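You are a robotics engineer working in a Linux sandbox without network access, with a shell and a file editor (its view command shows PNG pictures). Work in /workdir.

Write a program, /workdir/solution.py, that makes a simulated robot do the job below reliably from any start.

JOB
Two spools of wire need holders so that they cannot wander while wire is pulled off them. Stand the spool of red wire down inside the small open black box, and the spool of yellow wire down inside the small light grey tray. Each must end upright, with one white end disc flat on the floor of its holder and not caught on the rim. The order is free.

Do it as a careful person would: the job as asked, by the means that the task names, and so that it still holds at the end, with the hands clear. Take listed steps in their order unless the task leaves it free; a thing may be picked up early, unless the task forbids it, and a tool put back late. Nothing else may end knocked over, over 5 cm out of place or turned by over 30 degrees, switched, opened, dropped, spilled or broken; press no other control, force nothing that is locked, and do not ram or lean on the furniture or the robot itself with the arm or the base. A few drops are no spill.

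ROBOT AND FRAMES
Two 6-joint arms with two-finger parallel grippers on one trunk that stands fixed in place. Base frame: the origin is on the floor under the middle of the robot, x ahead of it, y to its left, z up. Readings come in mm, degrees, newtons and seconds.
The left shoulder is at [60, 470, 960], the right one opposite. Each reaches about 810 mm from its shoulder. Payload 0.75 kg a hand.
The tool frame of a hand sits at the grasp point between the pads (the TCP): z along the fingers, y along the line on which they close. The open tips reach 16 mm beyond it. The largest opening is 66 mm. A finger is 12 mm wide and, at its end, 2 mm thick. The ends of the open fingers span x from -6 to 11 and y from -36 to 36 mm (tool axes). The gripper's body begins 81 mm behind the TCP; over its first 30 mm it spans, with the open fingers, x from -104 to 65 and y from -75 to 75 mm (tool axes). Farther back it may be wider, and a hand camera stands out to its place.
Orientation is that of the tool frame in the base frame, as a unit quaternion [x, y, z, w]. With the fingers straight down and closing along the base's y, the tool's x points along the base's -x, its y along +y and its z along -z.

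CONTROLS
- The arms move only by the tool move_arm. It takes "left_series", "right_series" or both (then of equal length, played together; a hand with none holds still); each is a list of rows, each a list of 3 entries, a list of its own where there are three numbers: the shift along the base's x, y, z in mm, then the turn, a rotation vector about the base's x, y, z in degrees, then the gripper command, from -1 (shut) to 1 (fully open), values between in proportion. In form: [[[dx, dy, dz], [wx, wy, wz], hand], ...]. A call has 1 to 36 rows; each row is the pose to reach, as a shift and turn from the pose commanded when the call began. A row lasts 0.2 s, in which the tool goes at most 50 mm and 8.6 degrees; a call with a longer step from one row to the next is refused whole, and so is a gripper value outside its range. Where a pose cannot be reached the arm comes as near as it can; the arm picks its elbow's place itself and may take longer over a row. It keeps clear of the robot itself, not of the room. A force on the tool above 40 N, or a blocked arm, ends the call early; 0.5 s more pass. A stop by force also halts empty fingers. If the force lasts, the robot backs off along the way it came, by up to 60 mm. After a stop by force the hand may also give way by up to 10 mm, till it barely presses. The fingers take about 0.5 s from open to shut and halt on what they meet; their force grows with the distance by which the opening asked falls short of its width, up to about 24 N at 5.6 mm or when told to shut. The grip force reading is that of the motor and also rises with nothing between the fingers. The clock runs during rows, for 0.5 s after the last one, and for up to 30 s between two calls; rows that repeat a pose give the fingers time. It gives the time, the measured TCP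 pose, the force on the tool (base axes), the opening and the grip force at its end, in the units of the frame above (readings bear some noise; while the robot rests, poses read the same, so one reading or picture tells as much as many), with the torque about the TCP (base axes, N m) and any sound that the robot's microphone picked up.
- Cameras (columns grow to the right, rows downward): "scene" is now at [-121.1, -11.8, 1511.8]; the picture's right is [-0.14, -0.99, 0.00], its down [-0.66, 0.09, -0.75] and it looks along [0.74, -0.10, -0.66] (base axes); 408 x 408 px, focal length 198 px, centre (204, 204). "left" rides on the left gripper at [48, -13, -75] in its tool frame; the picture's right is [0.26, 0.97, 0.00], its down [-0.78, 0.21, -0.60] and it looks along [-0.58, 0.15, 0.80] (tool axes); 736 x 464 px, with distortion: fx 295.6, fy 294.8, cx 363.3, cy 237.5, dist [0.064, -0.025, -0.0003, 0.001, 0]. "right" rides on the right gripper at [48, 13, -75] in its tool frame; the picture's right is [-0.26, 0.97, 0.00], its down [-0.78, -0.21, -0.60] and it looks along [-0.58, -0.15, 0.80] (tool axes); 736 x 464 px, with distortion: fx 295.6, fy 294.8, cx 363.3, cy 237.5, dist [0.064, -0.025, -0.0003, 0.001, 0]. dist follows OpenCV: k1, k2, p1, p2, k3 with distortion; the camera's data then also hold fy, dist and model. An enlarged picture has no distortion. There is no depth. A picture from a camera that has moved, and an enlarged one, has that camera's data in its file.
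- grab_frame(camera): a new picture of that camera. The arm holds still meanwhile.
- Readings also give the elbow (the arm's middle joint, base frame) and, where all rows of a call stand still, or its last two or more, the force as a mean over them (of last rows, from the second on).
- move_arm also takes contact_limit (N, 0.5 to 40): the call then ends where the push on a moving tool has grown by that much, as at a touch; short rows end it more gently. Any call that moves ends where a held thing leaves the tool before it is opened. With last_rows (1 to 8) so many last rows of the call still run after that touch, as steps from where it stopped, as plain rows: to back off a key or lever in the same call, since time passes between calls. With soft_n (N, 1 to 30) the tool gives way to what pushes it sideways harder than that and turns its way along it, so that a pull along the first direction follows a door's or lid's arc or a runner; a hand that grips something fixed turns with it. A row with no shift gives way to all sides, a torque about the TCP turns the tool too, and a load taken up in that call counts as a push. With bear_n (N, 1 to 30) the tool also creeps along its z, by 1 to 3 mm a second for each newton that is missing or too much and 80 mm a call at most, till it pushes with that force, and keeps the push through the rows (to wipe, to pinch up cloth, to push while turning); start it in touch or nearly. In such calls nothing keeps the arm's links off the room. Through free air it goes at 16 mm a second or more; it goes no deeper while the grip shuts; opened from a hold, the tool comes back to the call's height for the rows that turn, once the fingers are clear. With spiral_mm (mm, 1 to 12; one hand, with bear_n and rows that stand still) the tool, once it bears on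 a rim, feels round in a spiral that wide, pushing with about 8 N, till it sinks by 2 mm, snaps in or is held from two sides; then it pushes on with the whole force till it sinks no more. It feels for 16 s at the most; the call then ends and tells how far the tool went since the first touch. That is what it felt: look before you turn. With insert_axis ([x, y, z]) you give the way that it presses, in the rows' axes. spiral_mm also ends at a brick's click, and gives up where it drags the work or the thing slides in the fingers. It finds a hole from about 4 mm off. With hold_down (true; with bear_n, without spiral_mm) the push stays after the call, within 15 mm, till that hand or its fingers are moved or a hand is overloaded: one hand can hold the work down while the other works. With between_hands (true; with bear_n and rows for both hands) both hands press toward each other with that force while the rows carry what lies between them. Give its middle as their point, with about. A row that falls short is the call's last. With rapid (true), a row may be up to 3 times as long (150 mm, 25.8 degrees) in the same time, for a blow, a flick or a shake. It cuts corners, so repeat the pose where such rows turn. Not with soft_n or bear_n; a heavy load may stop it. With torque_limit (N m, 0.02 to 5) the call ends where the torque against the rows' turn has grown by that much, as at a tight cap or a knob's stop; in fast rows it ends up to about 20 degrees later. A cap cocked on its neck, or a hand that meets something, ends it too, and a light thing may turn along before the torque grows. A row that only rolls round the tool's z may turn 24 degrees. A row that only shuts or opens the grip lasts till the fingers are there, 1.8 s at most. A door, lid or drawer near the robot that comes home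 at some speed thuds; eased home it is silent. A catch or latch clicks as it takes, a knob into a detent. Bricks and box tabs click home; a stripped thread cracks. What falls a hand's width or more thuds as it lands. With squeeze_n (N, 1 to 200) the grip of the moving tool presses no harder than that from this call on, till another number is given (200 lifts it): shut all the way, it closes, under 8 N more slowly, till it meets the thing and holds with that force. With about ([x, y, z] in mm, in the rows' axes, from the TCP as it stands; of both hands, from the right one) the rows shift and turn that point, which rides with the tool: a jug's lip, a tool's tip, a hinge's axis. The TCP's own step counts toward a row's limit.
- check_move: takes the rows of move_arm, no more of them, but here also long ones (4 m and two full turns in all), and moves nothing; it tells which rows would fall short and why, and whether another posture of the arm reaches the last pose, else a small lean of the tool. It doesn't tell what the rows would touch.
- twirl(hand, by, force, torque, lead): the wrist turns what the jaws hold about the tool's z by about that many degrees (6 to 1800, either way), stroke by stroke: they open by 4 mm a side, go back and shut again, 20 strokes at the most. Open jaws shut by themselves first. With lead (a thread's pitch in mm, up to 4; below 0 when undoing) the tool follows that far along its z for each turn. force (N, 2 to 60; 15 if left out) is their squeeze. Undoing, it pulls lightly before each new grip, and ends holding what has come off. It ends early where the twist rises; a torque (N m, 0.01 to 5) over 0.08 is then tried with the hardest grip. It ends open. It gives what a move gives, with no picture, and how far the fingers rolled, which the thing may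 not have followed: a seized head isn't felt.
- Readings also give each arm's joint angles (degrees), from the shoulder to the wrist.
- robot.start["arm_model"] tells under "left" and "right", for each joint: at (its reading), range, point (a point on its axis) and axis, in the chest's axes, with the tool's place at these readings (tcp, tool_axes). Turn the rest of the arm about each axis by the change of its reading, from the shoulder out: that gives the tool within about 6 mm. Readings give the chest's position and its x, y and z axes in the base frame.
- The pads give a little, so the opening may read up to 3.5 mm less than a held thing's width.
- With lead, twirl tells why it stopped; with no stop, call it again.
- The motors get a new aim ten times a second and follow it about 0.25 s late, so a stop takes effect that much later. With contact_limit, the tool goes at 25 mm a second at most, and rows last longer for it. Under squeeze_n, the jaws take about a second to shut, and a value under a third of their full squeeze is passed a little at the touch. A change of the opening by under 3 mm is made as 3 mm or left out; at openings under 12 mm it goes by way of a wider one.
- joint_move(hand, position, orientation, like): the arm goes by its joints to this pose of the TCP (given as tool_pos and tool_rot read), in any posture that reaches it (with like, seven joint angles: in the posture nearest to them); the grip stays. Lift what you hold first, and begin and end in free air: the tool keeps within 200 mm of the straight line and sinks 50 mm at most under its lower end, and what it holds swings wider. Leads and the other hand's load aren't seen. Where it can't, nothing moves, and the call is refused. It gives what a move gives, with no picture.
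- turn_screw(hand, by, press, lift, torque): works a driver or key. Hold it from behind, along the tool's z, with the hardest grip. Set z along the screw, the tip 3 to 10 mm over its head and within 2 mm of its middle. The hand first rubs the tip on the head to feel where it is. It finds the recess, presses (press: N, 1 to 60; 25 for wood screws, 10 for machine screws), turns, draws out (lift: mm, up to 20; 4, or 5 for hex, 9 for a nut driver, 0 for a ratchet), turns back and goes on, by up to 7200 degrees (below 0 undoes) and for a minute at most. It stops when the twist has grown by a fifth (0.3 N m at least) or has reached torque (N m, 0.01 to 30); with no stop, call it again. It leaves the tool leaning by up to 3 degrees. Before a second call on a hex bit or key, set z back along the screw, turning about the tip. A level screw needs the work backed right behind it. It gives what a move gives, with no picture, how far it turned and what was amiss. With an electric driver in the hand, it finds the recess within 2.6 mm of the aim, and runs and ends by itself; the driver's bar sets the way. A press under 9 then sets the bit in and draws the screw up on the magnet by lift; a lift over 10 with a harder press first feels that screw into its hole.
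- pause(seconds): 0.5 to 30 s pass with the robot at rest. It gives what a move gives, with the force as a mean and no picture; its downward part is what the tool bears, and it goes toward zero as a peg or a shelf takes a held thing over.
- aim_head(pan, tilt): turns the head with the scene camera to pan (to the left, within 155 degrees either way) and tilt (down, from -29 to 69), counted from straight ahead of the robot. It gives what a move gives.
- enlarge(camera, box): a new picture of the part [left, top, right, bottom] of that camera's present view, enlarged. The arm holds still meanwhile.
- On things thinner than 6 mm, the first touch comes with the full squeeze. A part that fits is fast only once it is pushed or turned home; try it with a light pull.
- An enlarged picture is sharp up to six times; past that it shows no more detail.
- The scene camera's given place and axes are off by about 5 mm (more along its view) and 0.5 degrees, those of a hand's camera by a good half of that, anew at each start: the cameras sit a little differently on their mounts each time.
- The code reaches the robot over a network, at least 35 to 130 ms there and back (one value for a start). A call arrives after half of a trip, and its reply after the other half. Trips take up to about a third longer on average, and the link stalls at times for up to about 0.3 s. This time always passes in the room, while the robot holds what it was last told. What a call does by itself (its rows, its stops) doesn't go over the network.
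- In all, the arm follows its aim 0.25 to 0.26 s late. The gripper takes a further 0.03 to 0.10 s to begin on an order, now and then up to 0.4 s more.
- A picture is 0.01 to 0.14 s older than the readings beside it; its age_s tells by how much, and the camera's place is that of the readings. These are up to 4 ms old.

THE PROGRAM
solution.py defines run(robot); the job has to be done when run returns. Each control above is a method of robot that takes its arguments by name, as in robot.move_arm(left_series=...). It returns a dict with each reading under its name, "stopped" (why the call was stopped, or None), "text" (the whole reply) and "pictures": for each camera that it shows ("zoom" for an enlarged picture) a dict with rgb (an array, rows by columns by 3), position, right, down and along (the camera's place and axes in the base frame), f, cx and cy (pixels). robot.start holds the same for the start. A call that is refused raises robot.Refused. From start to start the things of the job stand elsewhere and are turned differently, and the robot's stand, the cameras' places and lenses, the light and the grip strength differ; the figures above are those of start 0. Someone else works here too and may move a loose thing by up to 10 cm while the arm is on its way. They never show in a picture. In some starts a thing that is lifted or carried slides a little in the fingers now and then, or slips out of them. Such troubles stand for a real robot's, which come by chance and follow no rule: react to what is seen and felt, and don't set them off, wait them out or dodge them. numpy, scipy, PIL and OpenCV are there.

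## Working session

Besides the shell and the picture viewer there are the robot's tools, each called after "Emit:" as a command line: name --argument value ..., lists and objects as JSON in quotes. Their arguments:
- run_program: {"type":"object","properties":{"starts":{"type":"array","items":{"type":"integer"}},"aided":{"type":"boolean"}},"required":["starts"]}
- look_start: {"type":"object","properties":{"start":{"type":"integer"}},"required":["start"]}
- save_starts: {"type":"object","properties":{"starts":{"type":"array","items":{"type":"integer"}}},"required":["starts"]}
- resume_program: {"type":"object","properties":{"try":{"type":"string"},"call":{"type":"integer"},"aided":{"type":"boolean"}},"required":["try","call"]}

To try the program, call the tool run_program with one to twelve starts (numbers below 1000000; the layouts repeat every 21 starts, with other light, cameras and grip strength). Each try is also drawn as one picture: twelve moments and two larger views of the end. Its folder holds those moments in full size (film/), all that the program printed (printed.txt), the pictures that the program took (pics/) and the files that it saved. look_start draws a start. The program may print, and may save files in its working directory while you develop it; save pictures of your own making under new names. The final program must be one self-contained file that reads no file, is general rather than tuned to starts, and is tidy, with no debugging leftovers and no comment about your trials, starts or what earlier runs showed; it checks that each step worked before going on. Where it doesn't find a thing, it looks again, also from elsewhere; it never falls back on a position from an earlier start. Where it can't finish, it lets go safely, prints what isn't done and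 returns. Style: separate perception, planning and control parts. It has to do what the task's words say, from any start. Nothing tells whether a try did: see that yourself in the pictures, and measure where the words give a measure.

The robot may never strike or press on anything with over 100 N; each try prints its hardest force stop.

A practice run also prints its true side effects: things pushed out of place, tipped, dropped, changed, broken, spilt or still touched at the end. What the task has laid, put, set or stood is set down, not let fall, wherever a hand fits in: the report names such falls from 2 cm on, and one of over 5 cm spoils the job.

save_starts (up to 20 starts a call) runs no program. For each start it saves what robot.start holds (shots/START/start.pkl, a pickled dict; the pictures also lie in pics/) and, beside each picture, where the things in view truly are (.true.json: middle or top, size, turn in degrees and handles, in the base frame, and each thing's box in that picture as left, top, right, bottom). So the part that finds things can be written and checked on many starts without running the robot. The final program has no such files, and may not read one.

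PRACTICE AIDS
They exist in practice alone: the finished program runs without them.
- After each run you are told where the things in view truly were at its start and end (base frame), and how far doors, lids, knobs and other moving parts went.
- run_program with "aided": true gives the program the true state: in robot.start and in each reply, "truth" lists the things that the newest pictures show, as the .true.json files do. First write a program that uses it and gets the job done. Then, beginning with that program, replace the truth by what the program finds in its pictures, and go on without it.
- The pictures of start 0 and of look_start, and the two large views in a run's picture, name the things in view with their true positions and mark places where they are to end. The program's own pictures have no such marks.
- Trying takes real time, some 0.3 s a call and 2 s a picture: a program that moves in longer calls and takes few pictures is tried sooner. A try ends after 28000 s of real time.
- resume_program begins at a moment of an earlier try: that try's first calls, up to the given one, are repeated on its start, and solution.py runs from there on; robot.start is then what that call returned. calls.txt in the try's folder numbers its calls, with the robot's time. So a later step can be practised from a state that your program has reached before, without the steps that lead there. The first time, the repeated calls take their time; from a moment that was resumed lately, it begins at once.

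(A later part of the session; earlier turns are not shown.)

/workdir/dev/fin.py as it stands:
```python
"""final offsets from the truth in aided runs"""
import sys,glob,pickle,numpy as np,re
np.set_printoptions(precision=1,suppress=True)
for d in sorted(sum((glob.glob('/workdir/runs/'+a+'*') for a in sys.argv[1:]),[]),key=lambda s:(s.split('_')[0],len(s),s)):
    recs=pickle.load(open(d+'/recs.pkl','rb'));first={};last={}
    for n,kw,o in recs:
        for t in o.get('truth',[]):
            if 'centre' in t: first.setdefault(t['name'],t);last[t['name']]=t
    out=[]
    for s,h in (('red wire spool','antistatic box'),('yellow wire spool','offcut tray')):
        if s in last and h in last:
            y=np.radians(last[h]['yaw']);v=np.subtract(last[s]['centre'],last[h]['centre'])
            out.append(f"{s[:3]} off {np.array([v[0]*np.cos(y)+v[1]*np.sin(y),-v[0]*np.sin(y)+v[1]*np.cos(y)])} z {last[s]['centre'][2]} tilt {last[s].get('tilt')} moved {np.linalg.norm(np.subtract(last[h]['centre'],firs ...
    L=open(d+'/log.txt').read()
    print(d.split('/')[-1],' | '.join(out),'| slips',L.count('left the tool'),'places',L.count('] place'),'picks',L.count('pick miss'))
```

```bash
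cd /workdir/dev; python3 fin.py 015; python3 summ.py 015 | cut -c1-200 | grep -v "^==" | sed 's/move_arm.*//'
```

```text
015_start42 red off [-3.6  0.3] z 781.0 tilt 0 moved 1 | yel off [-1.  0.] z 781.0 tilt 0 moved 4 | slips 1 places 7 picks 14
015_start45 red off [ 0.6 -0.8] z 781.0 tilt 0 moved 0 | yel off [1.2 0.7] z 781.0 tilt 0 moved 0 | slips 0 places 7 picks 8
015_start48 red off [-0.6 -1.3] z 781.0 tilt 180 moved 9 | yel off [ 2.2 -0.4] z 781.0 tilt 0 moved 1 | slips 2 places 8 picks 29
015_start52 red off [ 2.7 -0.8] z 781.0 tilt 0 moved 0 | yel off [-0.8  1.2] z 781.0 tilt 0 moved 0 | slips 0 places 8 picks 8
015_start64 red off [0. 0.] z 781.0 tilt 0 moved 0 | yel off [ 1.2 -0.7] z 781.0 tilt 0 moved 0 | slips 0 places 6 picks 9
015_start68 red off [-2.2  0.5] z 781.0 tilt 0 moved 0 | yel off [-0.  0.] z 781.0 tilt 0 moved 0 | slips 0 places 7 picks 8
015_start70 red off [0.4 0.9] z 781.0 tilt 0 moved 0 | yel off [-0.8  0.7] z 781.0 tilt 0 moved 0 | slips 0 places 7 picks 8
015_start71 red off [ 1. -1.] z 781.0 tilt 0 moved 0 | yel off [0. 0.] z 781.0 tilt 0 moved 0 | slips 0 places 7 picks 8
  7 plan red left True [566.7 147.4 790. ] lean 10 gc 0.0 cost 6.88 | 11 fit NONE
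  17 plan yellow right True [ 526.4 -201.2 780. ] lean 30 gc 12.0 cost 34.63 | picks 5 gap 54.2 | 30 !! 
  38 plan red left True [566.7 147.4 790. ] lean 10 gc 0.0 cost 6.91 | picks 4 gap 54.3 | pl 4 touch 3.0 2.02 | seated [ 4.6 0. -27.3] 0.86
  66 plan yellow right True [ 526.9 -205.2 780. ] lean 0 gc 0.0 cost 1.49 | picks 5 gap 54.6 | pl 3 touch 3.0 0.62 | seated [ 1.6 -0.1 -17.4] 0.48
  minsup {'spoolSpool': (0.79, 127, '94'), 'fitSpool': (0.55, 85, '19'), 'heldSpool': (0.84, 100, '49'), 'fitHolder': (0.9, 53, '53')}
  7 plan red left True [481.3 144.1 790. ] lean 0 gc 0.0 cost 3.49 | picks 4 gap 54.6 | pl 4 touch 3.0 -0.02 | seated [ -0.8 1.3 -27.3] 0.21
  35 plan yellow right True [ 421.9 -147.1 780. ] lean 0 gc 0.0 cost 0.13 | picks 4 gap 55.2 | pl 3 touch 3.0 0.63 | seated [ 1.2 0.8 -17.5] 0.25
  minsup {'spoolSpool': (0.85, 134, '34'), 'fitSpool': (0.94, 118, '57'), 'heldSpool': (0.91, 103, '48'), 'fitHolder': (0.96, 53, '20')}
  7 plan red left True [424. 113.9 790. ] lean 0 gc 0.0 cost 0.34 | 11 fit NONE
  17 plan yellow right True [ 370.5 -201.4 780. ] lean 0 gc 0.0 cost 0.07 | picks 5 gap 55.1 touch 3.0 0.5
  42 plan red left True [424. 113.9 790. ] lean 0 gc 0.0 cost 0.37 | picks 4 gap 54.8 | 54 !! 
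  62 plan yellow right True [ 370.5 -201.3 780. ] lean 0 gc 0.0 cost 0.08 | picks 4 gap 54.5 | 74 !! 
  82 plan red left False [318. 136. 760.] lean 0.0 gc 70.0 cost 78.85 | picks 4 gap 37.6 touch 3.0 0.5
  103 plan red left False [358. 264. 760.] lean -50 gc 0.0 cost 47.38 | picks 4 gap 54.1 touch 3.0 -1.22 touch 7.0 -1.42
  126 plan red left True [432.3 110.7 790. ] lean 0 gc 0.0 cost 0.27 | picks 4 gap 54.8 | pl 5 touch 3.0 0.52 | seated [ -0.8 -0.9 -26.6] 0.2
  156 plan yellow right True [ 369.7 -200.9 780. ] lean 0 gc 0.0 cost 8.78 | picks 4 gap 54.8 | pl 3 touch 3.0 -0.7 touch 7.0 -0.82 | seated [ 1.9 -1.1 -17.6] 0.71
  minsup {'spoolSpool': (0.6, 96, '61'), 'fitSpool': (0.83, 105, '109'), 'heldSpool': (0.7, 44, '93'), 'fitHolder': (0.0, 0, '30')}
  7 plan red left True [491.3 119.2 790. ] lean 0 gc 0.0 cost 0.9 | picks 4 gap 54.3 | pl 5 touch 3.0 0.82 | seated [ 2.8 1.1 -27.6] 1.5
  37 plan yellow right True [463.4 -23.7 780. ] lean 10 gc 0.0 cost 6.16 | picks 4 gap 54.3 | pl 3 touch 3.0 0.54 | seated [ 0.5 -1.8 -17.7] 0.47
  minsup {'spoolSpool': (0.84, 133, '63'), 'fitSpool': (0.96, 129, '45'), 'heldSpool': (0.88, 106, '48'), 'fitHolder': (0.75, 73, '33')}
  7 plan red left True [524. 226.6 790. ] lean 0 gc 0.0 cost 0.55 | picks 4 gap 55.2 | pl 3 touch 3.0 0.66 | seated [ 0.3 -0.5 -27.3] 0.53
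  33 plan yellow right True [498.3 -81.7 780. ] lean 5 gc 0.0 cost 3.53 | picks 5 gap 55.2 | pl 3 touch 3.0 0.48 | seated [ 1.2 -0.9 -17.7] 0.27
  minsup {'spoolSpool': (0.64, 101, '32'), 'fitSpool': (0.98, 121, '15'), 'heldSpool': (0.88, 103, '48'), 'fitHolder': (0.98, 55, '48')}
  7 plan red left True [525.1 128.8 790. ] lean 0 gc 0.0 cost 3.99 | picks 4 gap 55.2 | pl 3 touch 3.0 0.72 | seated [ -2.3 1.3 -27. ] 0.25
  33 plan yellow right True [ 487.5 -145. 780. ] lean 0 gc 0.0 cost 0.18 | picks 4 gap 54.9 | pl 4 touch 3.0 0.63 | seated [ -0.1 -0. -17.4] 0.35
  minsup {'spoolSpool': (0.58, 88, '33'), 'fitSpool': (0.91, 114, '57'), 'heldSpool': (0.88, 92, '46'), 'fitHolder': (0.82, 27, '46')}
  7 plan red left True [391.1 109.7 790. ] lean 0 gc 0.0 cost 0.41 | picks 4 gap 55.0 | pl 4 touch 3.0 -0.42 | seated [ 0.6 -1.6 -27. ] 0.74
  35 plan yellow right True [482.3 -95.7 780. ] lean 0 gc 0.0 cost 0.15 | picks 4 gap 54.8 | pl 3 touch 3.0 0.41 | seated [ -0.6 0.7 -17.4] 0.5
  minsup {'spoolSpool': (0.77, 122, '62'), 'fitSpool': (0.9, 113, '58'), 'heldSpool': (0.88, 97, '47'), 'fitHolder': (0.96, 49, '53')}
  7 plan red left True [535.6 180. 790. ] lean 0 gc 0.0 cost 2.18 | picks 4 gap 54.7 | pl 4 touch 3.0 1.12 | seated [ 0.8 -1.4 -27. ] 0.13
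  35 plan yellow right True [498. -23.7 780. ] lean 15 gc 0.0 cost 9.77 | picks 4 gap 55.4 | pl 3 touch 3.0 0.73 | seated [ 0.7 -0.4 -18.1] 0.19
  minsup {'spoolSpool': (0.78, 124, '61'), 'fitSpool': (0.96, 134, '43'), 'heldSpool': (0.85, 106, '48'), 'fitHolder': (0.98, 59, '24')}
```

```bash
cd /workdir; ls; ls dev; wc -l dev/part*.py; cat dev/part0.py
```

```text
dev
lay.py
pics
runs
shots
solution.py
start0
__pycache__
an1.py
an2.py
an3.py
an4.py
an5.py
base.py
devtrace.py
fin.py
fr008.pkl
harness.py
hold
kin.py
lg.sh
mont.py
ovm.py
part0.py
part1.py
part2.py
part3.py
part4.py
replay.py
scen.json
seq008.pkl
summ.py
t1.py
t2.py
t3.py
t4.py
t5.py
t6.py
t7.py
t8.py
t9.py
v1
v2
viz.py
wrapper.py
wrapper_h.py
  124 dev/part0.py
  548 dev/part1.py
  272 dev/part2.py
  260 dev/part3.py
  180 dev/part4.py
 1384 total
"""Stand the red wire spool in the black box and the yellow one in the grey tray.

The head camera finds the things; the hand camera then measures the spool and its
holder against models of their shapes and steers the hand in small steps.
Lengths are in mm and angles in degrees, in the robot's base frame unless noted.
"""
from dataclasses import dataclass

import cv2
import numpy as np
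from scipy.spatial.transform import Rotation

UP = np.array([0.0, 0.0, 1.0])
BENCH_Z = 760.0
WORK_AREA = ((150.0, 720.0), (-600.0, 600.0))


# =============================================================================
# Geometry
# =============================================================================

def turn(vector):
    """Rotation matrix of a rotation vector."""
    return Rotation.from_rotvec(vector, degrees=True).as_matrix()


def turn_vector(matrix):
    """Rotation vector of a rotation matrix."""
    return Rotation.from_matrix(matrix).as_rotvec(degrees=True)


def turn_onto(a, b):
    """Smallest rotation that takes the unit vector a onto the unit vector b."""
    axis = np.cross(a, b)
    sine = np.linalg.norm(axis)
    return turn(axis / max(sine, 1e-12) * np.degrees(np.arctan2(sine, a @ b)))


def swing(axis, a, b):
    """Angle by which a must turn about the unit axis to point as b does."""
    return float(np.degrees(np.arctan2(axis @ np.cross(a, b), a @ b - (a @ axis) * (b @ axis))))


def unit(vectors):
    return vectors / np.maximum(np.linalg.norm(vectors, axis=-1, keepdims=True), 1e-9)


def heading(vector):
    return float(np.degrees(np.arctan2(vector[1], vector[0])))


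def wrap(angle, period=360.0):
    return (angle + period / 2) % period - period / 2


def ring(count, radius=1.0, z=0.0):
    """Points on a level circle about the origin."""
    angles = np.linspace(0, 2 * np.pi, count, endpoint=False)
    return np.stack([radius * np.cos(angles), radius * np.sin(angles), np.full(count, z)], axis=1)


def grid(*axes):
    return np.stack(np.meshgrid(*axes, indexing="ij"), axis=-1).reshape(-1, len(axes))


def square(half, step, heights=(0.0,)):
    """Shifts that cover a level square."""
    steps = np.arange(-half, half + step / 2, step)
    return grid(steps, steps, heights)


def ramp(value, zero, one):
    return np.clip((value - zero) / (one - zero), 0.0, 1.0)


@dataclass
class Pose:
    rot: np.ndarray
    pos: np.ndarray

    @staticmethod
    def level(pos, yaw=0.0):
        return Pose(turn(UP * yaw), np.array(pos, float))

    def __matmul__(self, other):
        return Pose(self.rot @ other.rot, self.apply(other.pos))

    def apply(self, points):
        return np.asarray(points) @ self.rot.T + self.pos

    def local(self, points):
        return (np.asarray(points) - self.pos) @ self.rot

    def inverse(self):
        return Pose(self.rot.T, -self.pos @ self.rot)

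    def shifted(self, shift):
        return Pose(self.rot, self.pos + shift)

    def spun(self, angle):
        """This pose turned about its own z."""
        return Pose(self.rot @ turn(UP * angle), self.pos)

    def flipped(self):
        return Pose(self.rot * [1, -1, -1], self.pos)

    def stepped(self, step):
        """This pose after a shift (step[:3]) and a turn about its own origin (step[3:])."""
        return Pose(turn(step[3:]) @ self.rot, self.pos + step[:3])

    def step_to(self, other):
        return np.r_[other.pos - self.pos, turn_vector(other.rot @ self.rot.T)]

    @property
    def axis(self):
        return self.rot[:, 2]

    @property
    def yaw(self):
        return heading(self.rot[:, 0])

    @property
    def tilt(self):
        return float(np.degrees(np.arccos(np.clip(self.axis[2], -1, 1))))
```

```bash
cd /workdir; cat dev/part1.py
```

```text
from part0 import *
def note(*a): HOOK[0](*a)
HOOK=[lambda *a: None]
#---

# =============================================================================
# Perception
# =============================================================================

RED = np.array([1.0, 0.0, 0.0])
BLUE = np.array([0.0, 0.0, 1.0])
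GREY = np.ones(3) / 3
WARMTH = RED - BLUE

# How far a thing's shift and turn may be expected to differ from what is assumed.
STANDING = [20.0, 20.0, 0.01, 0.01, 0.01, 20.0]
AT_KNOWN_HEIGHT = [20.0, 20.0, 0.01, 15.0, 15.0, 15.0]


class View:
    """A picture freed of distortion, with its camera and soft maps of what the pixels show."""

    def __init__(self, picture):
        rgb = np.asarray(picture["rgb"], np.float32)
        self.f = picture["f"]
        self.centre = np.array([picture["cx"], picture["cy"]]) - 0.5
        self.clear = np.ones(rgb.shape[:2], np.float32)
        if "dist" in picture:
            ideal = np.array([[self.f, 0, self.centre[0]], [0, self.f, self.centre[1]], [0, 0, 1]])
            lens = ideal.copy()
            lens[1, 1] = picture.get("fy", self.f)
            dist = np.asarray(picture["dist"], float)
            rgb = cv2.undistort(rgb, lens, dist, None, ideal)
            self.clear = np.float32(cv2.undistort(self.clear, lens, dist, None, ideal) > 0.99)
        axes = np.array([picture["right"], picture["down"], picture["along"]]).T
        self.camera = Pose(Rotation.from_matrix(axes).as_matrix(), np.array(picture["position"], float))
        self.rgb = cv2.GaussianBlur(rgb, (0, 0), 0.6)
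        self._classify()

    def _classify(self):
        """Colour classes, all measured against the wooden bench top in the same picture."""
        r, g, b = np.moveaxis(self.rgb, -1, 0)
        warmth = (r - b) / (r + b + 40)
        hue = (g - b) / np.maximum(r - b, 1)
        wooden = (warmth > 0.08) & (hue > 0.25) & (hue < 0.7) & (r > 70)
        if wooden.sum() < 200:
            wooden = self.clear > 0
        wood_warmth = max(float(np.median(warmth[wooden])), 0.08)
        self.level = float(np.median(r[wooden]))
        self.warm = ramp(warmth, 0.3 * wood_warmth, 0.65 * wood_warmth)
        self.dark = ramp(r, 0.62 * self.level, 0.45 * self.level)
        self.black = self.dark * ramp(warmth, 0.8 * wood_warmth, 0.5 * wood_warmth)
        self.pale = (1 - self.warm) * (1 - self.dark)
        self.blue = b / self.level
        self.wire = {
            "red": ramp(warmth, 0.12, 0.22) * ramp(hue, 0.25, 0.12),
            "yellow": ramp(warmth, 0.12, 0.22) * ramp(hue, 0.62, 0.75) * ramp(hue, 1.4, 1.2),
        }
        self.wood = self.warm * (1 - self.dark) * ramp(hue, 0.2, 0.28) * ramp(hue, 0.75, 0.67)

    def project(self, points):
        local = self.camera.local(points)
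        return self.f * local[..., :2] / np.maximum(local[..., 2:], 1.0) + self.centre

    def scale(self, point):
        """Pixels per mm at a point."""
        return self.f / max(self.camera.local(point)[2], 1.0)

    @staticmethod
    def sample(image, pixels):
        """Values at a two-dimensional array of pixel places; zero outside the picture."""
        return cv2.remap(np.float32(image), np.float32(pixels), None, cv2.INTER_LINEAR)

    def mean(self, image, points, unseen=0.5):
        """Mean of an image over each row of points, leaving out hidden ones."""
        if not points.size:
            return np.full(len(points), unseen)
        pixels = self.project(points)
        seen = self.sample(self.clear, pixels)
        slack = 0.03 * points.shape[1] + 0.5
        return ((self.sample(image, pixels) * seen).sum(1) + slack * unseen) / (seen.sum(1) + slack)

    def hide(self, pose, hulls):
        """Blank out a thing made of convex hulls, so that it is not taken for what lies behind it."""
        for hull in hulls:
            outline = cv2.convexHull(np.int32(np.round(self.project(pose.apply(hull)))))
            cv2.fillConvexPoly(self.clear, outline, 0.0)


@dataclass
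class Edges:
    """Points on a model's visible edges.

    `rise` weighs R, G and B into a value that grows toward `across`; any other change counts by `doubt`.
    """
    points: np.ndarray
    along: np.ndarray
    across: np.ndarray
    rise: np.ndarray
    weight: np.ndarray
    doubt: np.ndarray

    @staticmethod
    def make(points, along, across, rise, weight=1.0, doubt=0.0, keep=slice(None)):
        vectors = (np.broadcast_to(part, points.shape)[keep] for part in (points, along, across, rise))
        return Edges(*vectors, *(np.full(len(points), part)[keep] for part in (weight, doubt)))

    @staticmethod
    def join(groups):
        return Edges(*(np.concatenate(parts) for parts in zip(*(vars(group).values() for group in groups))))


class Spool:
    """Two white discs with wire between them. The origin is its middle, z its axis."""
    RADIUS, HALF, DISC, HOLE, CORE = 27.9, 19.0, 2.0, 8.7, 23.0
    INNER = HALF - DISC
    WIRE, BORE, NOTHING, WHITE = range(4)
    DRUMS = ((INNER, HALF, RADIUS, WHITE), (-HALF, -INNER, RADIUS, WHITE), (-INNER, INNER, CORE, WIRE))

    def __init__(self, colour=None):
        self.colour = colour

    @classmethod
    def hang(cls, rot):
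        """How far the lowest point of a spool so turned lies below its middle."""
        return float(cls.HALF * abs(rot[2, 2]) + cls.RADIUS * np.linalg.norm(rot[:2, 2]))

    @classmethod
    def hulls(cls, margin=0.0):
        return [np.concatenate([ring(32, radius + margin, z) for z in (low - margin / 2, high + margin / 2)])
                for low, high, radius, _ in cls.DRUMS]

    def _trace(self, eye, points):
        """What the ray from the eye through each point meets first."""
        rays = points - eye + 1e-9
        spread, toward = (rays[:, :2] ** 2).sum(1), -rays[:, :2] @ eye[:2]
        kind, nearest = np.full(len(rays), self.NOTHING), np.full(len(rays), 1e3)
        for low, high, radius, surface in self.DRUMS:
            chord = np.sqrt(np.maximum(toward ** 2 - spread * (eye[:2] @ eye[:2] - radius ** 2), 0.0))
            ends = np.sort((np.array([low, high]) - eye[2]) / rays[:, 2:], axis=1)
            enter = np.maximum(ends[:, 0], (toward - chord) / spread)
            first = (enter < np.minimum(ends[:, 1], (toward + chord) / spread)) & (enter < nearest)
            kind[first], nearest[first] = surface, enter[first]
        off_axis = np.linalg.norm(eye[:2] + nearest[:, None] * rays[:, :2], axis=1)
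        return np.where((kind == self.WHITE) & (off_axis < self.HOLE), self.BORE, kind)

    @staticmethod
    def _shade(pose):
        """From 0 for discs that face the light above to 1 for discs on edge, which may look dark grey."""
        return float(ramp(np.linalg.norm(pose.axis[:2]), 0.4, 0.8))

    def _contour(self, eye, shade, points, along, weight):
        """Those points that show as a clean edge. The later of the surfaces' numbers is the bluer side."""
        across = unit(np.cross(along, points - eye))
        sides = [self._trace(eye, points + step * across) for step in (-1.2, -0.05, 0.05, 1.2)]
        clean = (sides[0] == sides[1]) & (sides[1] != sides[2]) & (sides[2] == sides[3])
        across *= np.sign(sides[2] - sides[1])[:, None]
        return Edges.make(points, along, across, BLUE - 0.7 * shade * RED, weight, 0.3 * shade, clean)

    def edges(self, pose, view):
        eye, shade, groups = pose.local(view.camera.pos), self._shade(pose), []
        for count, radius, heights, weight in ((72, self.RADIUS, (self.HALF, self.INNER), 1.0),
                                               (36, self.HOLE, (self.HALF,), 1.0),
                                               (72, self.CORE, (self.INNER,), 0.5)):
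            points = np.concatenate([ring(count, radius, end * z) for z in heights for end in (1, -1)])
            groups.append(self._contour(eye, shade, points, np.cross(UP, points) / radius, weight))
        flank = np.degrees(np.arccos(self.CORE / max(np.linalg.norm(eye[:2]), self.CORE)))
        line = grid([self.CORE], [0.0], np.linspace(-14.0, 14.0, 12))
        points = np.concatenate([line @ turn(UP * (heading(eye) + angle)).T for angle in (flank, -flank)])
        return Edges.join(groups + [self._contour(eye, shade, points, UP, 0.5)])

    def _patches(self, pose, view):
        """Points that show in the picture well inside each kind of surface, and just outside the spool."""
        eye = pose.local(view.camera.pos)
        points = square(42, 1.5).reshape(57, 57, 3) @ turn_onto(UP, unit(eye)).T
        kinds = self._trace(eye, points.reshape(-1, 3)).reshape(57, 57)
        near = cv2.dilate(np.uint8(kinds != self.NOTHING), np.ones((9, 9), np.uint8))
        masks = [cv2.erode(np.uint8(kinds == kind), np.ones((3, 3), np.uint8)) & near for kind in range(4)]
        return [pose.apply(points[::2, ::2][mask[::2, ::2] > 0]) for mask in masks]

    def likeness(self, view, pose, shifts):
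        """How much the picture looks like this spool at each shift of the pose, from 0 to 1."""
        patches = self._patches(pose, view)
        wire, bore, around, white = (points + shifts[:, None] for points in patches)
        bright = np.maximum(view.mean(view.blue, white, 1.0), 0.05)
        colour = view.wire.get(self.colour, np.zeros_like(view.blue))
        shade = self._shade(pose)
        outline = ramp(view.mean(view.blue, around) / bright, 1.0, 0.5)
        if shade:
            outline += shade * (0.5 + 0.5 * view.mean(view.warm, around) - outline)
        marks = [view.mean(colour, wire),
                 ramp(view.mean(view.blue, bore) / bright, 0.95, 0.6),
                 outline * (1 - view.mean(colour, around, 0.0)),
                 view.mean(1 - view.warm if shade > 0.5 else view.pale, white)]
        weights = np.sqrt([len(points) for points in patches]) * [bool(self.colour), 1 - shade, 1, 1]
        return np.average(marks, axis=0, weights=weights) ** 2

    def wire_share(self, view, pose):
        """The share of the wire in sight that has this spool's colour; one half if none is in sight."""
        return float(view.mean(view.wire[self.colour], self._patches(pose, view)[self.WIRE][None])[0])


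class Holder:
    """An open oblong box. The origin is the middle of the rim, x its long direction."""
    WALL = FLOOR = 2.0
    NORMALS = np.array([[1.0, 0, 0], [0, 1.0, 0], [-1.0, 0, 0], [0, -1.0, 0]])

    def __init__(self, name, length, width, height, black, lean_limit):
        self.name, self.height, self.black, self.lean_limit = name, height, black, lean_limit
        self.half = np.array([length / 2, width / 2, 0.0])
        self.play = self.half[:2] - self.WALL - Spool.RADIUS
        self.depth = height - self.FLOOR
        self.toward_bench = RED - 0.7 * BLUE if black else WARMTH

    def _line(self, normal, inset, z, spacing=2.5):
        along = np.cross(UP, normal)
        reach = np.abs(along) @ self.half - max(inset, 0.0) - 2.0
        places = np.linspace(-reach, reach, int(2 * reach / spacing) + 1)[:, None]
        return normal * (np.abs(normal) @ self.half - inset) + places * along + z * UP

    def walls(self):
        return np.concatenate([self._line(normal, inset, -share * self.height, 4.0) for normal in self.NORMALS
                               for inset, share in ((0.0, 0.0), (self.WALL, 0.0), (1.0, 0.3), (1.0, 0.6))])

    def seats(self, pose, spool, slack):
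        """Whether a spool stands upright on the floor of this holder, allowing for errors of `slack` mm."""
        inside = pose.inverse() @ spool
        sunk = abs(inside.pos[2] - Spool.HALF + self.depth) < slack
        return bool(sunk and inside.tilt < 1.5 * slack and np.all(np.abs(inside.pos[:2]) < self.play + slack))

    def _faces(self, normal, eye):
        return normal @ eye > np.abs(normal) @ self.half

    def _outline_edges(self, normal, eye):
        """One side's outline against the bench, and its rim where a wall shows beside it."""
        along = np.cross(UP, normal)
        beyond = normal @ eye - np.abs(normal) @ self.half
        facing = self._faces(normal, eye)
        yield Edges.make(self._line(normal, 0.0, -self.height * facing), along, normal, self.toward_bench)
        if beyond > 0.12 * eye[2]:
            yield Edges.make(self._line(normal, 0.0, 0.0), along, normal, -GREY, 0.5)
        if beyond < -0.12 * eye[2]:
            yield Edges.make(self._line(normal, self.WALL, 0.0), along, normal, GREY, 0.5)
        if facing != self._faces(along, eye):
            corner = (normal + along) * self.half - np.arange(2.0, self.height - 1, 3.0)[:, None] * UP
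            yield Edges.make(corner, UP, normal + along, self.toward_bench)

    def _rim_edges(self, normal, eye):
        """Both edges of one side's rim. The walls mirror the bench, so from close by these are the surer ones."""
        along, outer = np.cross(UP, normal), self._line(normal, 0.0, 0.0)
        yield Edges.make(self._line(normal, self.WALL, 0.0), along, normal, GREY, 0.5)
        if not self.black:
            yield Edges.make(outer, along, normal, -BLUE)
        elif not self._faces(normal, eye):
            yield Edges.make(outer, along, normal, self.toward_bench)
        else:
            yield Edges.make(outer, along, normal, self.toward_bench, doubt=0.5)
            yield Edges.make(outer - self.height * UP, along, normal, self.toward_bench, 0.5)

    def edges(self, pose, view):
        side_edges = self._rim_edges if view.scale(pose.pos) > 1.2 else self._outline_edges
        eye = pose.local(view.camera.pos)
        return Edges.join([group for normal in self.NORMALS for group in side_edges(normal, eye)])

    def likeness(self, view, pose, shifts):
        """How much the picture looks like this holder at each shift of the pose, from 0 to 1."""
        def mean(image, points):
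            return view.mean(image, pose.apply(points) + shifts[:, None])
        eye = pose.local(view.camera.pos)
        own = view.dark if self.black else view.pale
        other = 1 - view.black if self.black else view.warm
        sides = []
        for normal in self.NORMALS:
            z = -self.height * self._faces(normal, eye)
            inside = np.concatenate([self._line(normal, inset, z * self.black, 9.0) for inset in (2.5, 6.0, 16.0)])
            outside = np.concatenate([self._line(normal, inset, z, 9.0) for inset in (-2.5, -6.0)])
            sides.append(mean(own, inside) * mean(other, outside))
        return np.mean(sides, axis=0)


class Fingers:
    """The two wedge-shaped fingers as their own camera sees them, in the tool frame."""
    TIP_Z = 16.0
    OUTLINE = (((8.5, -0.1, 16.0), (0.4, -0.1, 16.0), 10, (0.0, -1.0, 0.0)),
               ((-2.2, 0.2, 13.0), (-10.0, 2.3, -9.0), 14, (0.0, -1.0, 0.0)),
               ((10.3, 0.0, 13.0), (12.5, 16.9, -9.0), 14, (0.0, 1.0, 1.0)))

    def __init__(self, gap):
        self.pad = np.array([0.0, gap / 2, 0.0])

    def edges(self, pose, view):
        groups = []
        for mirror in ([1, 1, 1], [1, -1, 1]):
            for start, end, count, outward in self.OUTLINE:
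                points = (np.linspace(start, end, count) + self.pad) * mirror
                groups.append(Edges.make(points, unit(points[1] - points[0]), np.multiply(outward, mirror), RED))
        return Edges.join(groups)

    def hulls(self):
        tip = grid([-2.5, 11.5], [-1.2, 3.5], [self.TIP_Z + 1]) + self.pad
        root = grid([-23.0, 21.0], [2.5, 27.0], [-35.0]) + self.pad
        knuckle = grid([-34.0, 29.0], [3.0, 27.0], [-60.0]) + self.pad
        return [np.concatenate(pair) * mirror for pair in ((tip, root), (root, knuckle))
                for mirror in ([1, 1, 1], [1, -1, 1])]


HOLDERS = {"red": Holder("black box", 90.0, 65.0, 30.0, black=True, lean_limit=20.0),
           "yellow": Holder("grey tray", 90.0, 70.0, 20.0, black=False, lean_limit=30.0)}
SPOOLS = {colour: Spool(colour) for colour in HOLDERS}


@dataclass
class Fit:
    """A model's pose in a picture, the share and number of its main edge points found, and the worth of all."""
    pose: Pose
    support: float
    count: int
    merit: float

    def good(self, support=0.6, count=25):
        return self.support >= support and self.count >= count


def match_edges(view, edges, pose, reach):
    """Look across each model edge for the picture's edge, up to `reach` pixels away."""
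    pixels = view.project(pose.apply(edges.points))
    along = unit(view.project(pose.apply(edges.points + 0.1 * edges.along)) - pixels)
    normals = along[:, ::-1] * [1, -1]
    across = view.project(pose.apply(edges.points + 0.1 * edges.across)) - pixels
    normals *= np.where((normals * across).sum(1) < 0, -1.0, 1.0)[:, None]

    offsets = np.arange(-reach - 1.5, reach + 1.51, 0.5)
    places = pixels[:, None] + offsets[:, None] * normals[:, None]
    colours = sum(view.sample(view.rgb, places + side * along[:, None]) for side in (-1.5, 0, 1.5)) / 3
    change = (colours[:, 4:] - colours[:, :-4]) / view.level
    slope = np.maximum(np.einsum("nkc,nc->nk", change, edges.rise),
                       edges.doubt[:, None] * np.linalg.norm(change, axis=2))
    clear = view.sample(view.clear, places) > 0.99
    usable = clear[:, 4:] & clear[:, :-4]
    before, here, after = slope[:, :-2], slope[:, 1:-1], slope[:, 2:]
    peaks = (here >= before) & (here > after) & usable[:, :-2] & usable[:, 2:]
    merit = np.where(peaks, here, 0) * np.exp(-0.5 * (offsets[3:-3] / reach) ** 2)
    pick = np.arange(len(pixels)), merit.argmax(1)
    bend = np.minimum(before[pick] - 2 * here[pick] + after[pick], -1e-9)
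    offset = offsets[3:-3][pick[1]] + 0.25 * np.clip((before[pick] - after[pick]) / bend, -1, 1)
    strength = ramp(here[pick] * peaks[pick], 0.015, 0.08)
    visible = usable[:, usable.shape[1] // 2]
    return pixels + offset[:, None] * normals, normals, strength * visible, visible


def fit_model(view, model, pose, freedom, reach, prior=None):
    """Move a model till its edges lie on the picture's.

    `freedom` tells how far the shift and the turn may be expected to differ from `prior`,
    `reach` how many mm from the model's edges the search begins.
    """
    prior = prior or pose
    stiffness = 1 / np.asarray(freedom, float) ** 2
    first = float(np.clip(reach * view.scale(pose.pos), 2.5, 16.0))
    for pixels in np.geomspace(first, 2.0, 6):
        edges = model.edges(pose, view)
        found, normals, strength, visible = match_edges(view, edges, pose, np.ceil(pixels))

        def misses(trial):
            return ((view.project(trial.apply(edges.points)) - found) * normals).sum(1)

        for limit in np.array([1.5, 1.0, 0.7]) * pixels:
            miss = misses(pose)
            slopes = np.stack([(misses(pose.stepped(step)) - miss) / 0.01 for step in 0.01 * np.eye(6)], axis=1)
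            weight = edges.weight * strength * np.maximum(1 - (miss / limit) ** 2, 0) ** 2
            normal_matrix = slopes.T @ (weight[:, None] * slopes) + np.diag(stiffness)
            pull = slopes.T @ (weight * miss) + stiffness * prior.step_to(pose)
            pose = pose.stepped(-np.linalg.solve(normal_matrix, pull))
    miss, main = np.abs(misses(pose)), visible & (edges.weight == 1.0)
    hits = int((main & (strength > 0.3) & (miss < 1.2)).sum())
    merit = (edges.weight * (strength * ramp(miss, 1.5, 0.3) - 0.3 * visible)).sum()
    return Fit(pose, hits / max(main.sum(), 1), hits, merit - 0.5 * stiffness @ prior.step_to(pose) ** 2)


def search(view, model, poses, shifts):
    """The best of all shifts of all poses, with its likeness."""
    scores = np.array([model.likeness(view, pose, shifts) for pose in poses])
    which, where = np.unravel_index(scores.argmax(), scores.shape)
    return poses[which].shifted(shifts[where]), float(scores.max())


def bench_map(view, image, z):
    """Points 4 mm apart over the work area at height z, and what an image shows at them."""
    xs, ys = (np.arange(low, high, 4.0) for low, high in WORK_AREA)
    points = grid(xs, ys, [z]).reshape(len(xs), len(ys), 3)
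    return points, view.sample(image * view.clear, view.project(points))


def spots(view, image, z, count):
    """Places at height z where a patch of about a spool's size stands out in an image."""
    points, values = bench_map(view, image, z)
    values = cv2.GaussianBlur(values, (0, 0), 4) - cv2.GaussianBlur(values, (0, 0), 12)
    places = []
    while len(places) < count and values.max() > 0.03:
        places.append(points[np.unravel_index(values.argmax(), values.shape)])
        values[np.linalg.norm(points - places[-1], axis=-1) < 45] = 0
    return places


def free_places(view):
    """Points on the bench with bare wood all around them, and how far that reaches."""
    points, wood = bench_map(view, view.wood, BENCH_Z)
    bare = np.pad(np.uint8(cv2.medianBlur(wood, 3) > 0.3), 1)
    room = 4.0 * cv2.distanceTransform(bare, cv2.DIST_L2, 5)[1:-1, 1:-1]
    return points[room > 55], room[room > 55]


def find_standing(view):
    """All spools, of any colour, that stand upright on the bench or in a holder."""
    found, model = [], Spool()
    for spot in spots(view, view.pale * np.minimum(view.blue, 1.0), BENCH_Z + 2 * Spool.HALF, 20):
        pose, likeness = search(view, model, [Pose.level(spot - Spool.HALF * UP)], square(30, 3))
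        if likeness > 0.55:
            fit = fit_model(view, model, pose, STANDING, 4)
            if fit.good(0.65) and all(np.linalg.norm(fit.pose.pos - other.pos) > 40 for other in found):
                found.append(fit.pose)
    return found


def attitudes(place):
    """Poses with the axis in all directions, about 15 degrees apart."""
    poses = [Pose.level(place)]
    for tilt in range(15, 91, 15):
        for direction in ring(round(24 * np.sin(np.radians(tilt)))):
            poses.append(Pose(turn(direction * tilt), place))
    return poses


def find_spool(view, model, place):
    """The pose of this spool near a place, standing, leaning or lying, or None."""
    pose, _ = search(view, model, attitudes(place), square(24, 4))
    pose, _ = search(view, model, attitudes(pose.pos), square(4, 2))
    fit = fit_model(view, model, pose, AT_KNOWN_HEIGHT, 4)
    likeness = model.likeness(view, fit.pose, np.zeros((1, 3)))[0]
    note('spool', view, model, fit, pose)
    note('  likeness', likeness, 'wire', model.wire_share(view, fit.pose), 'tilt', fit.pose.tilt)
    if not (fit.good(0.55) and likeness > 0.4 and model.wire_share(view, fit.pose) > 0.3):
        return None
    pose = fit.pose if fit.pose.tilt <= 90 else fit.pose.flipped()
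    rot = np.eye(3) if pose.tilt < 9 else pose.rot
    sight = pose.pos - view.camera.pos
    return Pose(rot, pose.pos + sight * (BENCH_Z + Spool.hang(rot) - pose.pos[2]) / sight[2])


def find_holder(view, holder, spools):
    """The holder's pose, or None. The spools must have been blanked out in the view."""
    seeds = spots(view, view.dark if holder.black else view.pale, BENCH_Z + holder.height / 2, 12)
    candidates = []
    for x, y, _ in seeds + [spool.pos for spool in spools]:
        poses = [Pose.level([x, y, BENCH_Z + holder.height], yaw) for yaw in range(0, 180, 12)]
        candidates.append(search(view, holder, poses, square(20, 4)))
    best, best_merit = None, 0.0
    for pose, _ in sorted(candidates, key=lambda candidate: -candidate[1])[:3]:
        fit = fit_model(view, holder, pose, STANDING, 5)
        likeness = holder.likeness(view, fit.pose, np.zeros((1, 3)))[0]
        if fit.good(0.65) and likeness > 0.45 and likeness * fit.support > best_merit:
            best, best_merit = fit.pose, likeness * fit.support
    return best


@dataclass
class Scene:
    """What is on the bench: spools by colour, holders by their spool's colour, other spools, and free places."""
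    spools: dict
    holders: dict
    others: list
    free: tuple

    def shows(self, colour):
        return colour in self.spools and colour in self.holders

    def seated(self, colour):
        return self.shows(colour) and HOLDERS[colour].seats(self.holders[colour], self.spools[colour], slack=10.0)

    def other_spools(self, colour):
        return self.others + [pose for name, pose in self.spools.items() if name != colour]

    def obstacles(self, colour):
        """Points on all things but the spool of this colour."""
        points = [pose.apply(np.concatenate(Spool.hulls())[::2]) for pose in self.other_spools(colour)]
        points += [pose.apply(HOLDERS[name].walls()) for name, pose in self.holders.items()]
        return np.concatenate(points + [np.zeros((1, 3))])


def read_view(scene, view, closer):
    """Add to the scene what it lacks and this view shows. `closer` gives a closer view of a point."""
    standing = find_standing(view)
    for colour, model in SPOOLS.items():
        seeds = [pose.pos for pose in standing if model.wire_share(view, pose) > 0.6]
        seeds += spots(view, view.wire[colour], BENCH_Z + 25, 6)
        for seed in seeds:
            if colour not in scene.spools and (pose := find_spool(closer(seed), model, seed)):
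                scene.spools[colour] = pose
    for pose in standing:
        if all(np.linalg.norm(pose.pos - known.pos) > 45 for known in scene.other_spools(None)):
            scene.others.append(pose)
    spools = standing + [pose for pose in scene.spools.values() if pose.tilt > 1]
    for pose in spools:
        view.hide(pose, Spool.hulls(1.5))
    for colour, holder in HOLDERS.items():
        if colour not in scene.holders and (pose := find_holder(view, holder, spools)):
            scene.holders[colour] = pose


def track_spool(view, model, pose, tool, known):
    """The pose of a loose spool near `pose` in a hand's picture, or None. `known` tells that it is very near."""
    fit = fit_model(view, model, pose, [2, 2, 2, 1.5, 1.5, 1.5], 3) if known else None
    if not (fit and fit.good(0.55)):
        guess, likeness = search(view, model, [pose], square(33, 3, (-24.0, -12.0, 0.0, 12.0)) @ tool.rot.T)
        note('search', likeness)
        fit = fit_model(view, model, guess, [20, 20, 20, 6, 6, 6], 5) if likeness > 0.45 else None
    note('fit', view, model, fit, pose)
    return fit.pose if fit and fit.good(0.5) and model.wire_share(view, fit.pose) > 0.2 else None


def track_held(view, model, pose, tool):
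    """The pose of a spool that was at `pose` between the fingers and may have slid or swung, or None."""
    fit = fit_model(view, model, pose, [3, 3, 3, 3, 3, 3], 4)
    if not fit.good(0.7):
        swung = [tool @ Pose(turn([0.0, angle, 0.0]), np.zeros(3)) @ tool.inverse() @ pose
                 for angle in range(-40, 41, 8)]
        shifts = grid(np.arange(-12.0, 13, 3), [0.0], np.arange(-9.0, 16, 3)) @ tool.rot.T
        refit = fit_model(view, model, search(view, model, swung, shifts)[0], [5, 5, 5, 6, 6, 6], 4)
        fit = refit if refit.support > fit.support + 0.1 else fit
    note('held', view, model, fit, pose)
    return fit.pose if fit.good(0.5) else None


def track_holder(view, holder, pose, known):
    """The pose of a holder near `pose` in a hand's picture, or None. `known` tells that it is very near."""
    def best_fit(guess, spacing):
        fits = (fit_model(view, holder, guess.shifted(shift), [10, 10, 1, 1, 1, 5], 0.8 * spacing, prior=guess)
                for shift in square(spacing, spacing))
        return max(fits, key=lambda fit: fit.merit)

    level = Pose.level([*pose.pos[:2], BENCH_Z + holder.height], pose.yaw)
    fit = best_fit(level, 3.5) if known else None
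    if not (fit and fit.good()):
        guess, likeness = search(view, holder, [level.spun(angle) for angle in range(-12, 13, 4)], square(33, 3))
        note('search', likeness)
        fit = best_fit(guess, 6.0) if likeness > 0.35 else None
    note('fit', view, holder, fit, level)
    return fit.pose if fit and fit.good() else None
```

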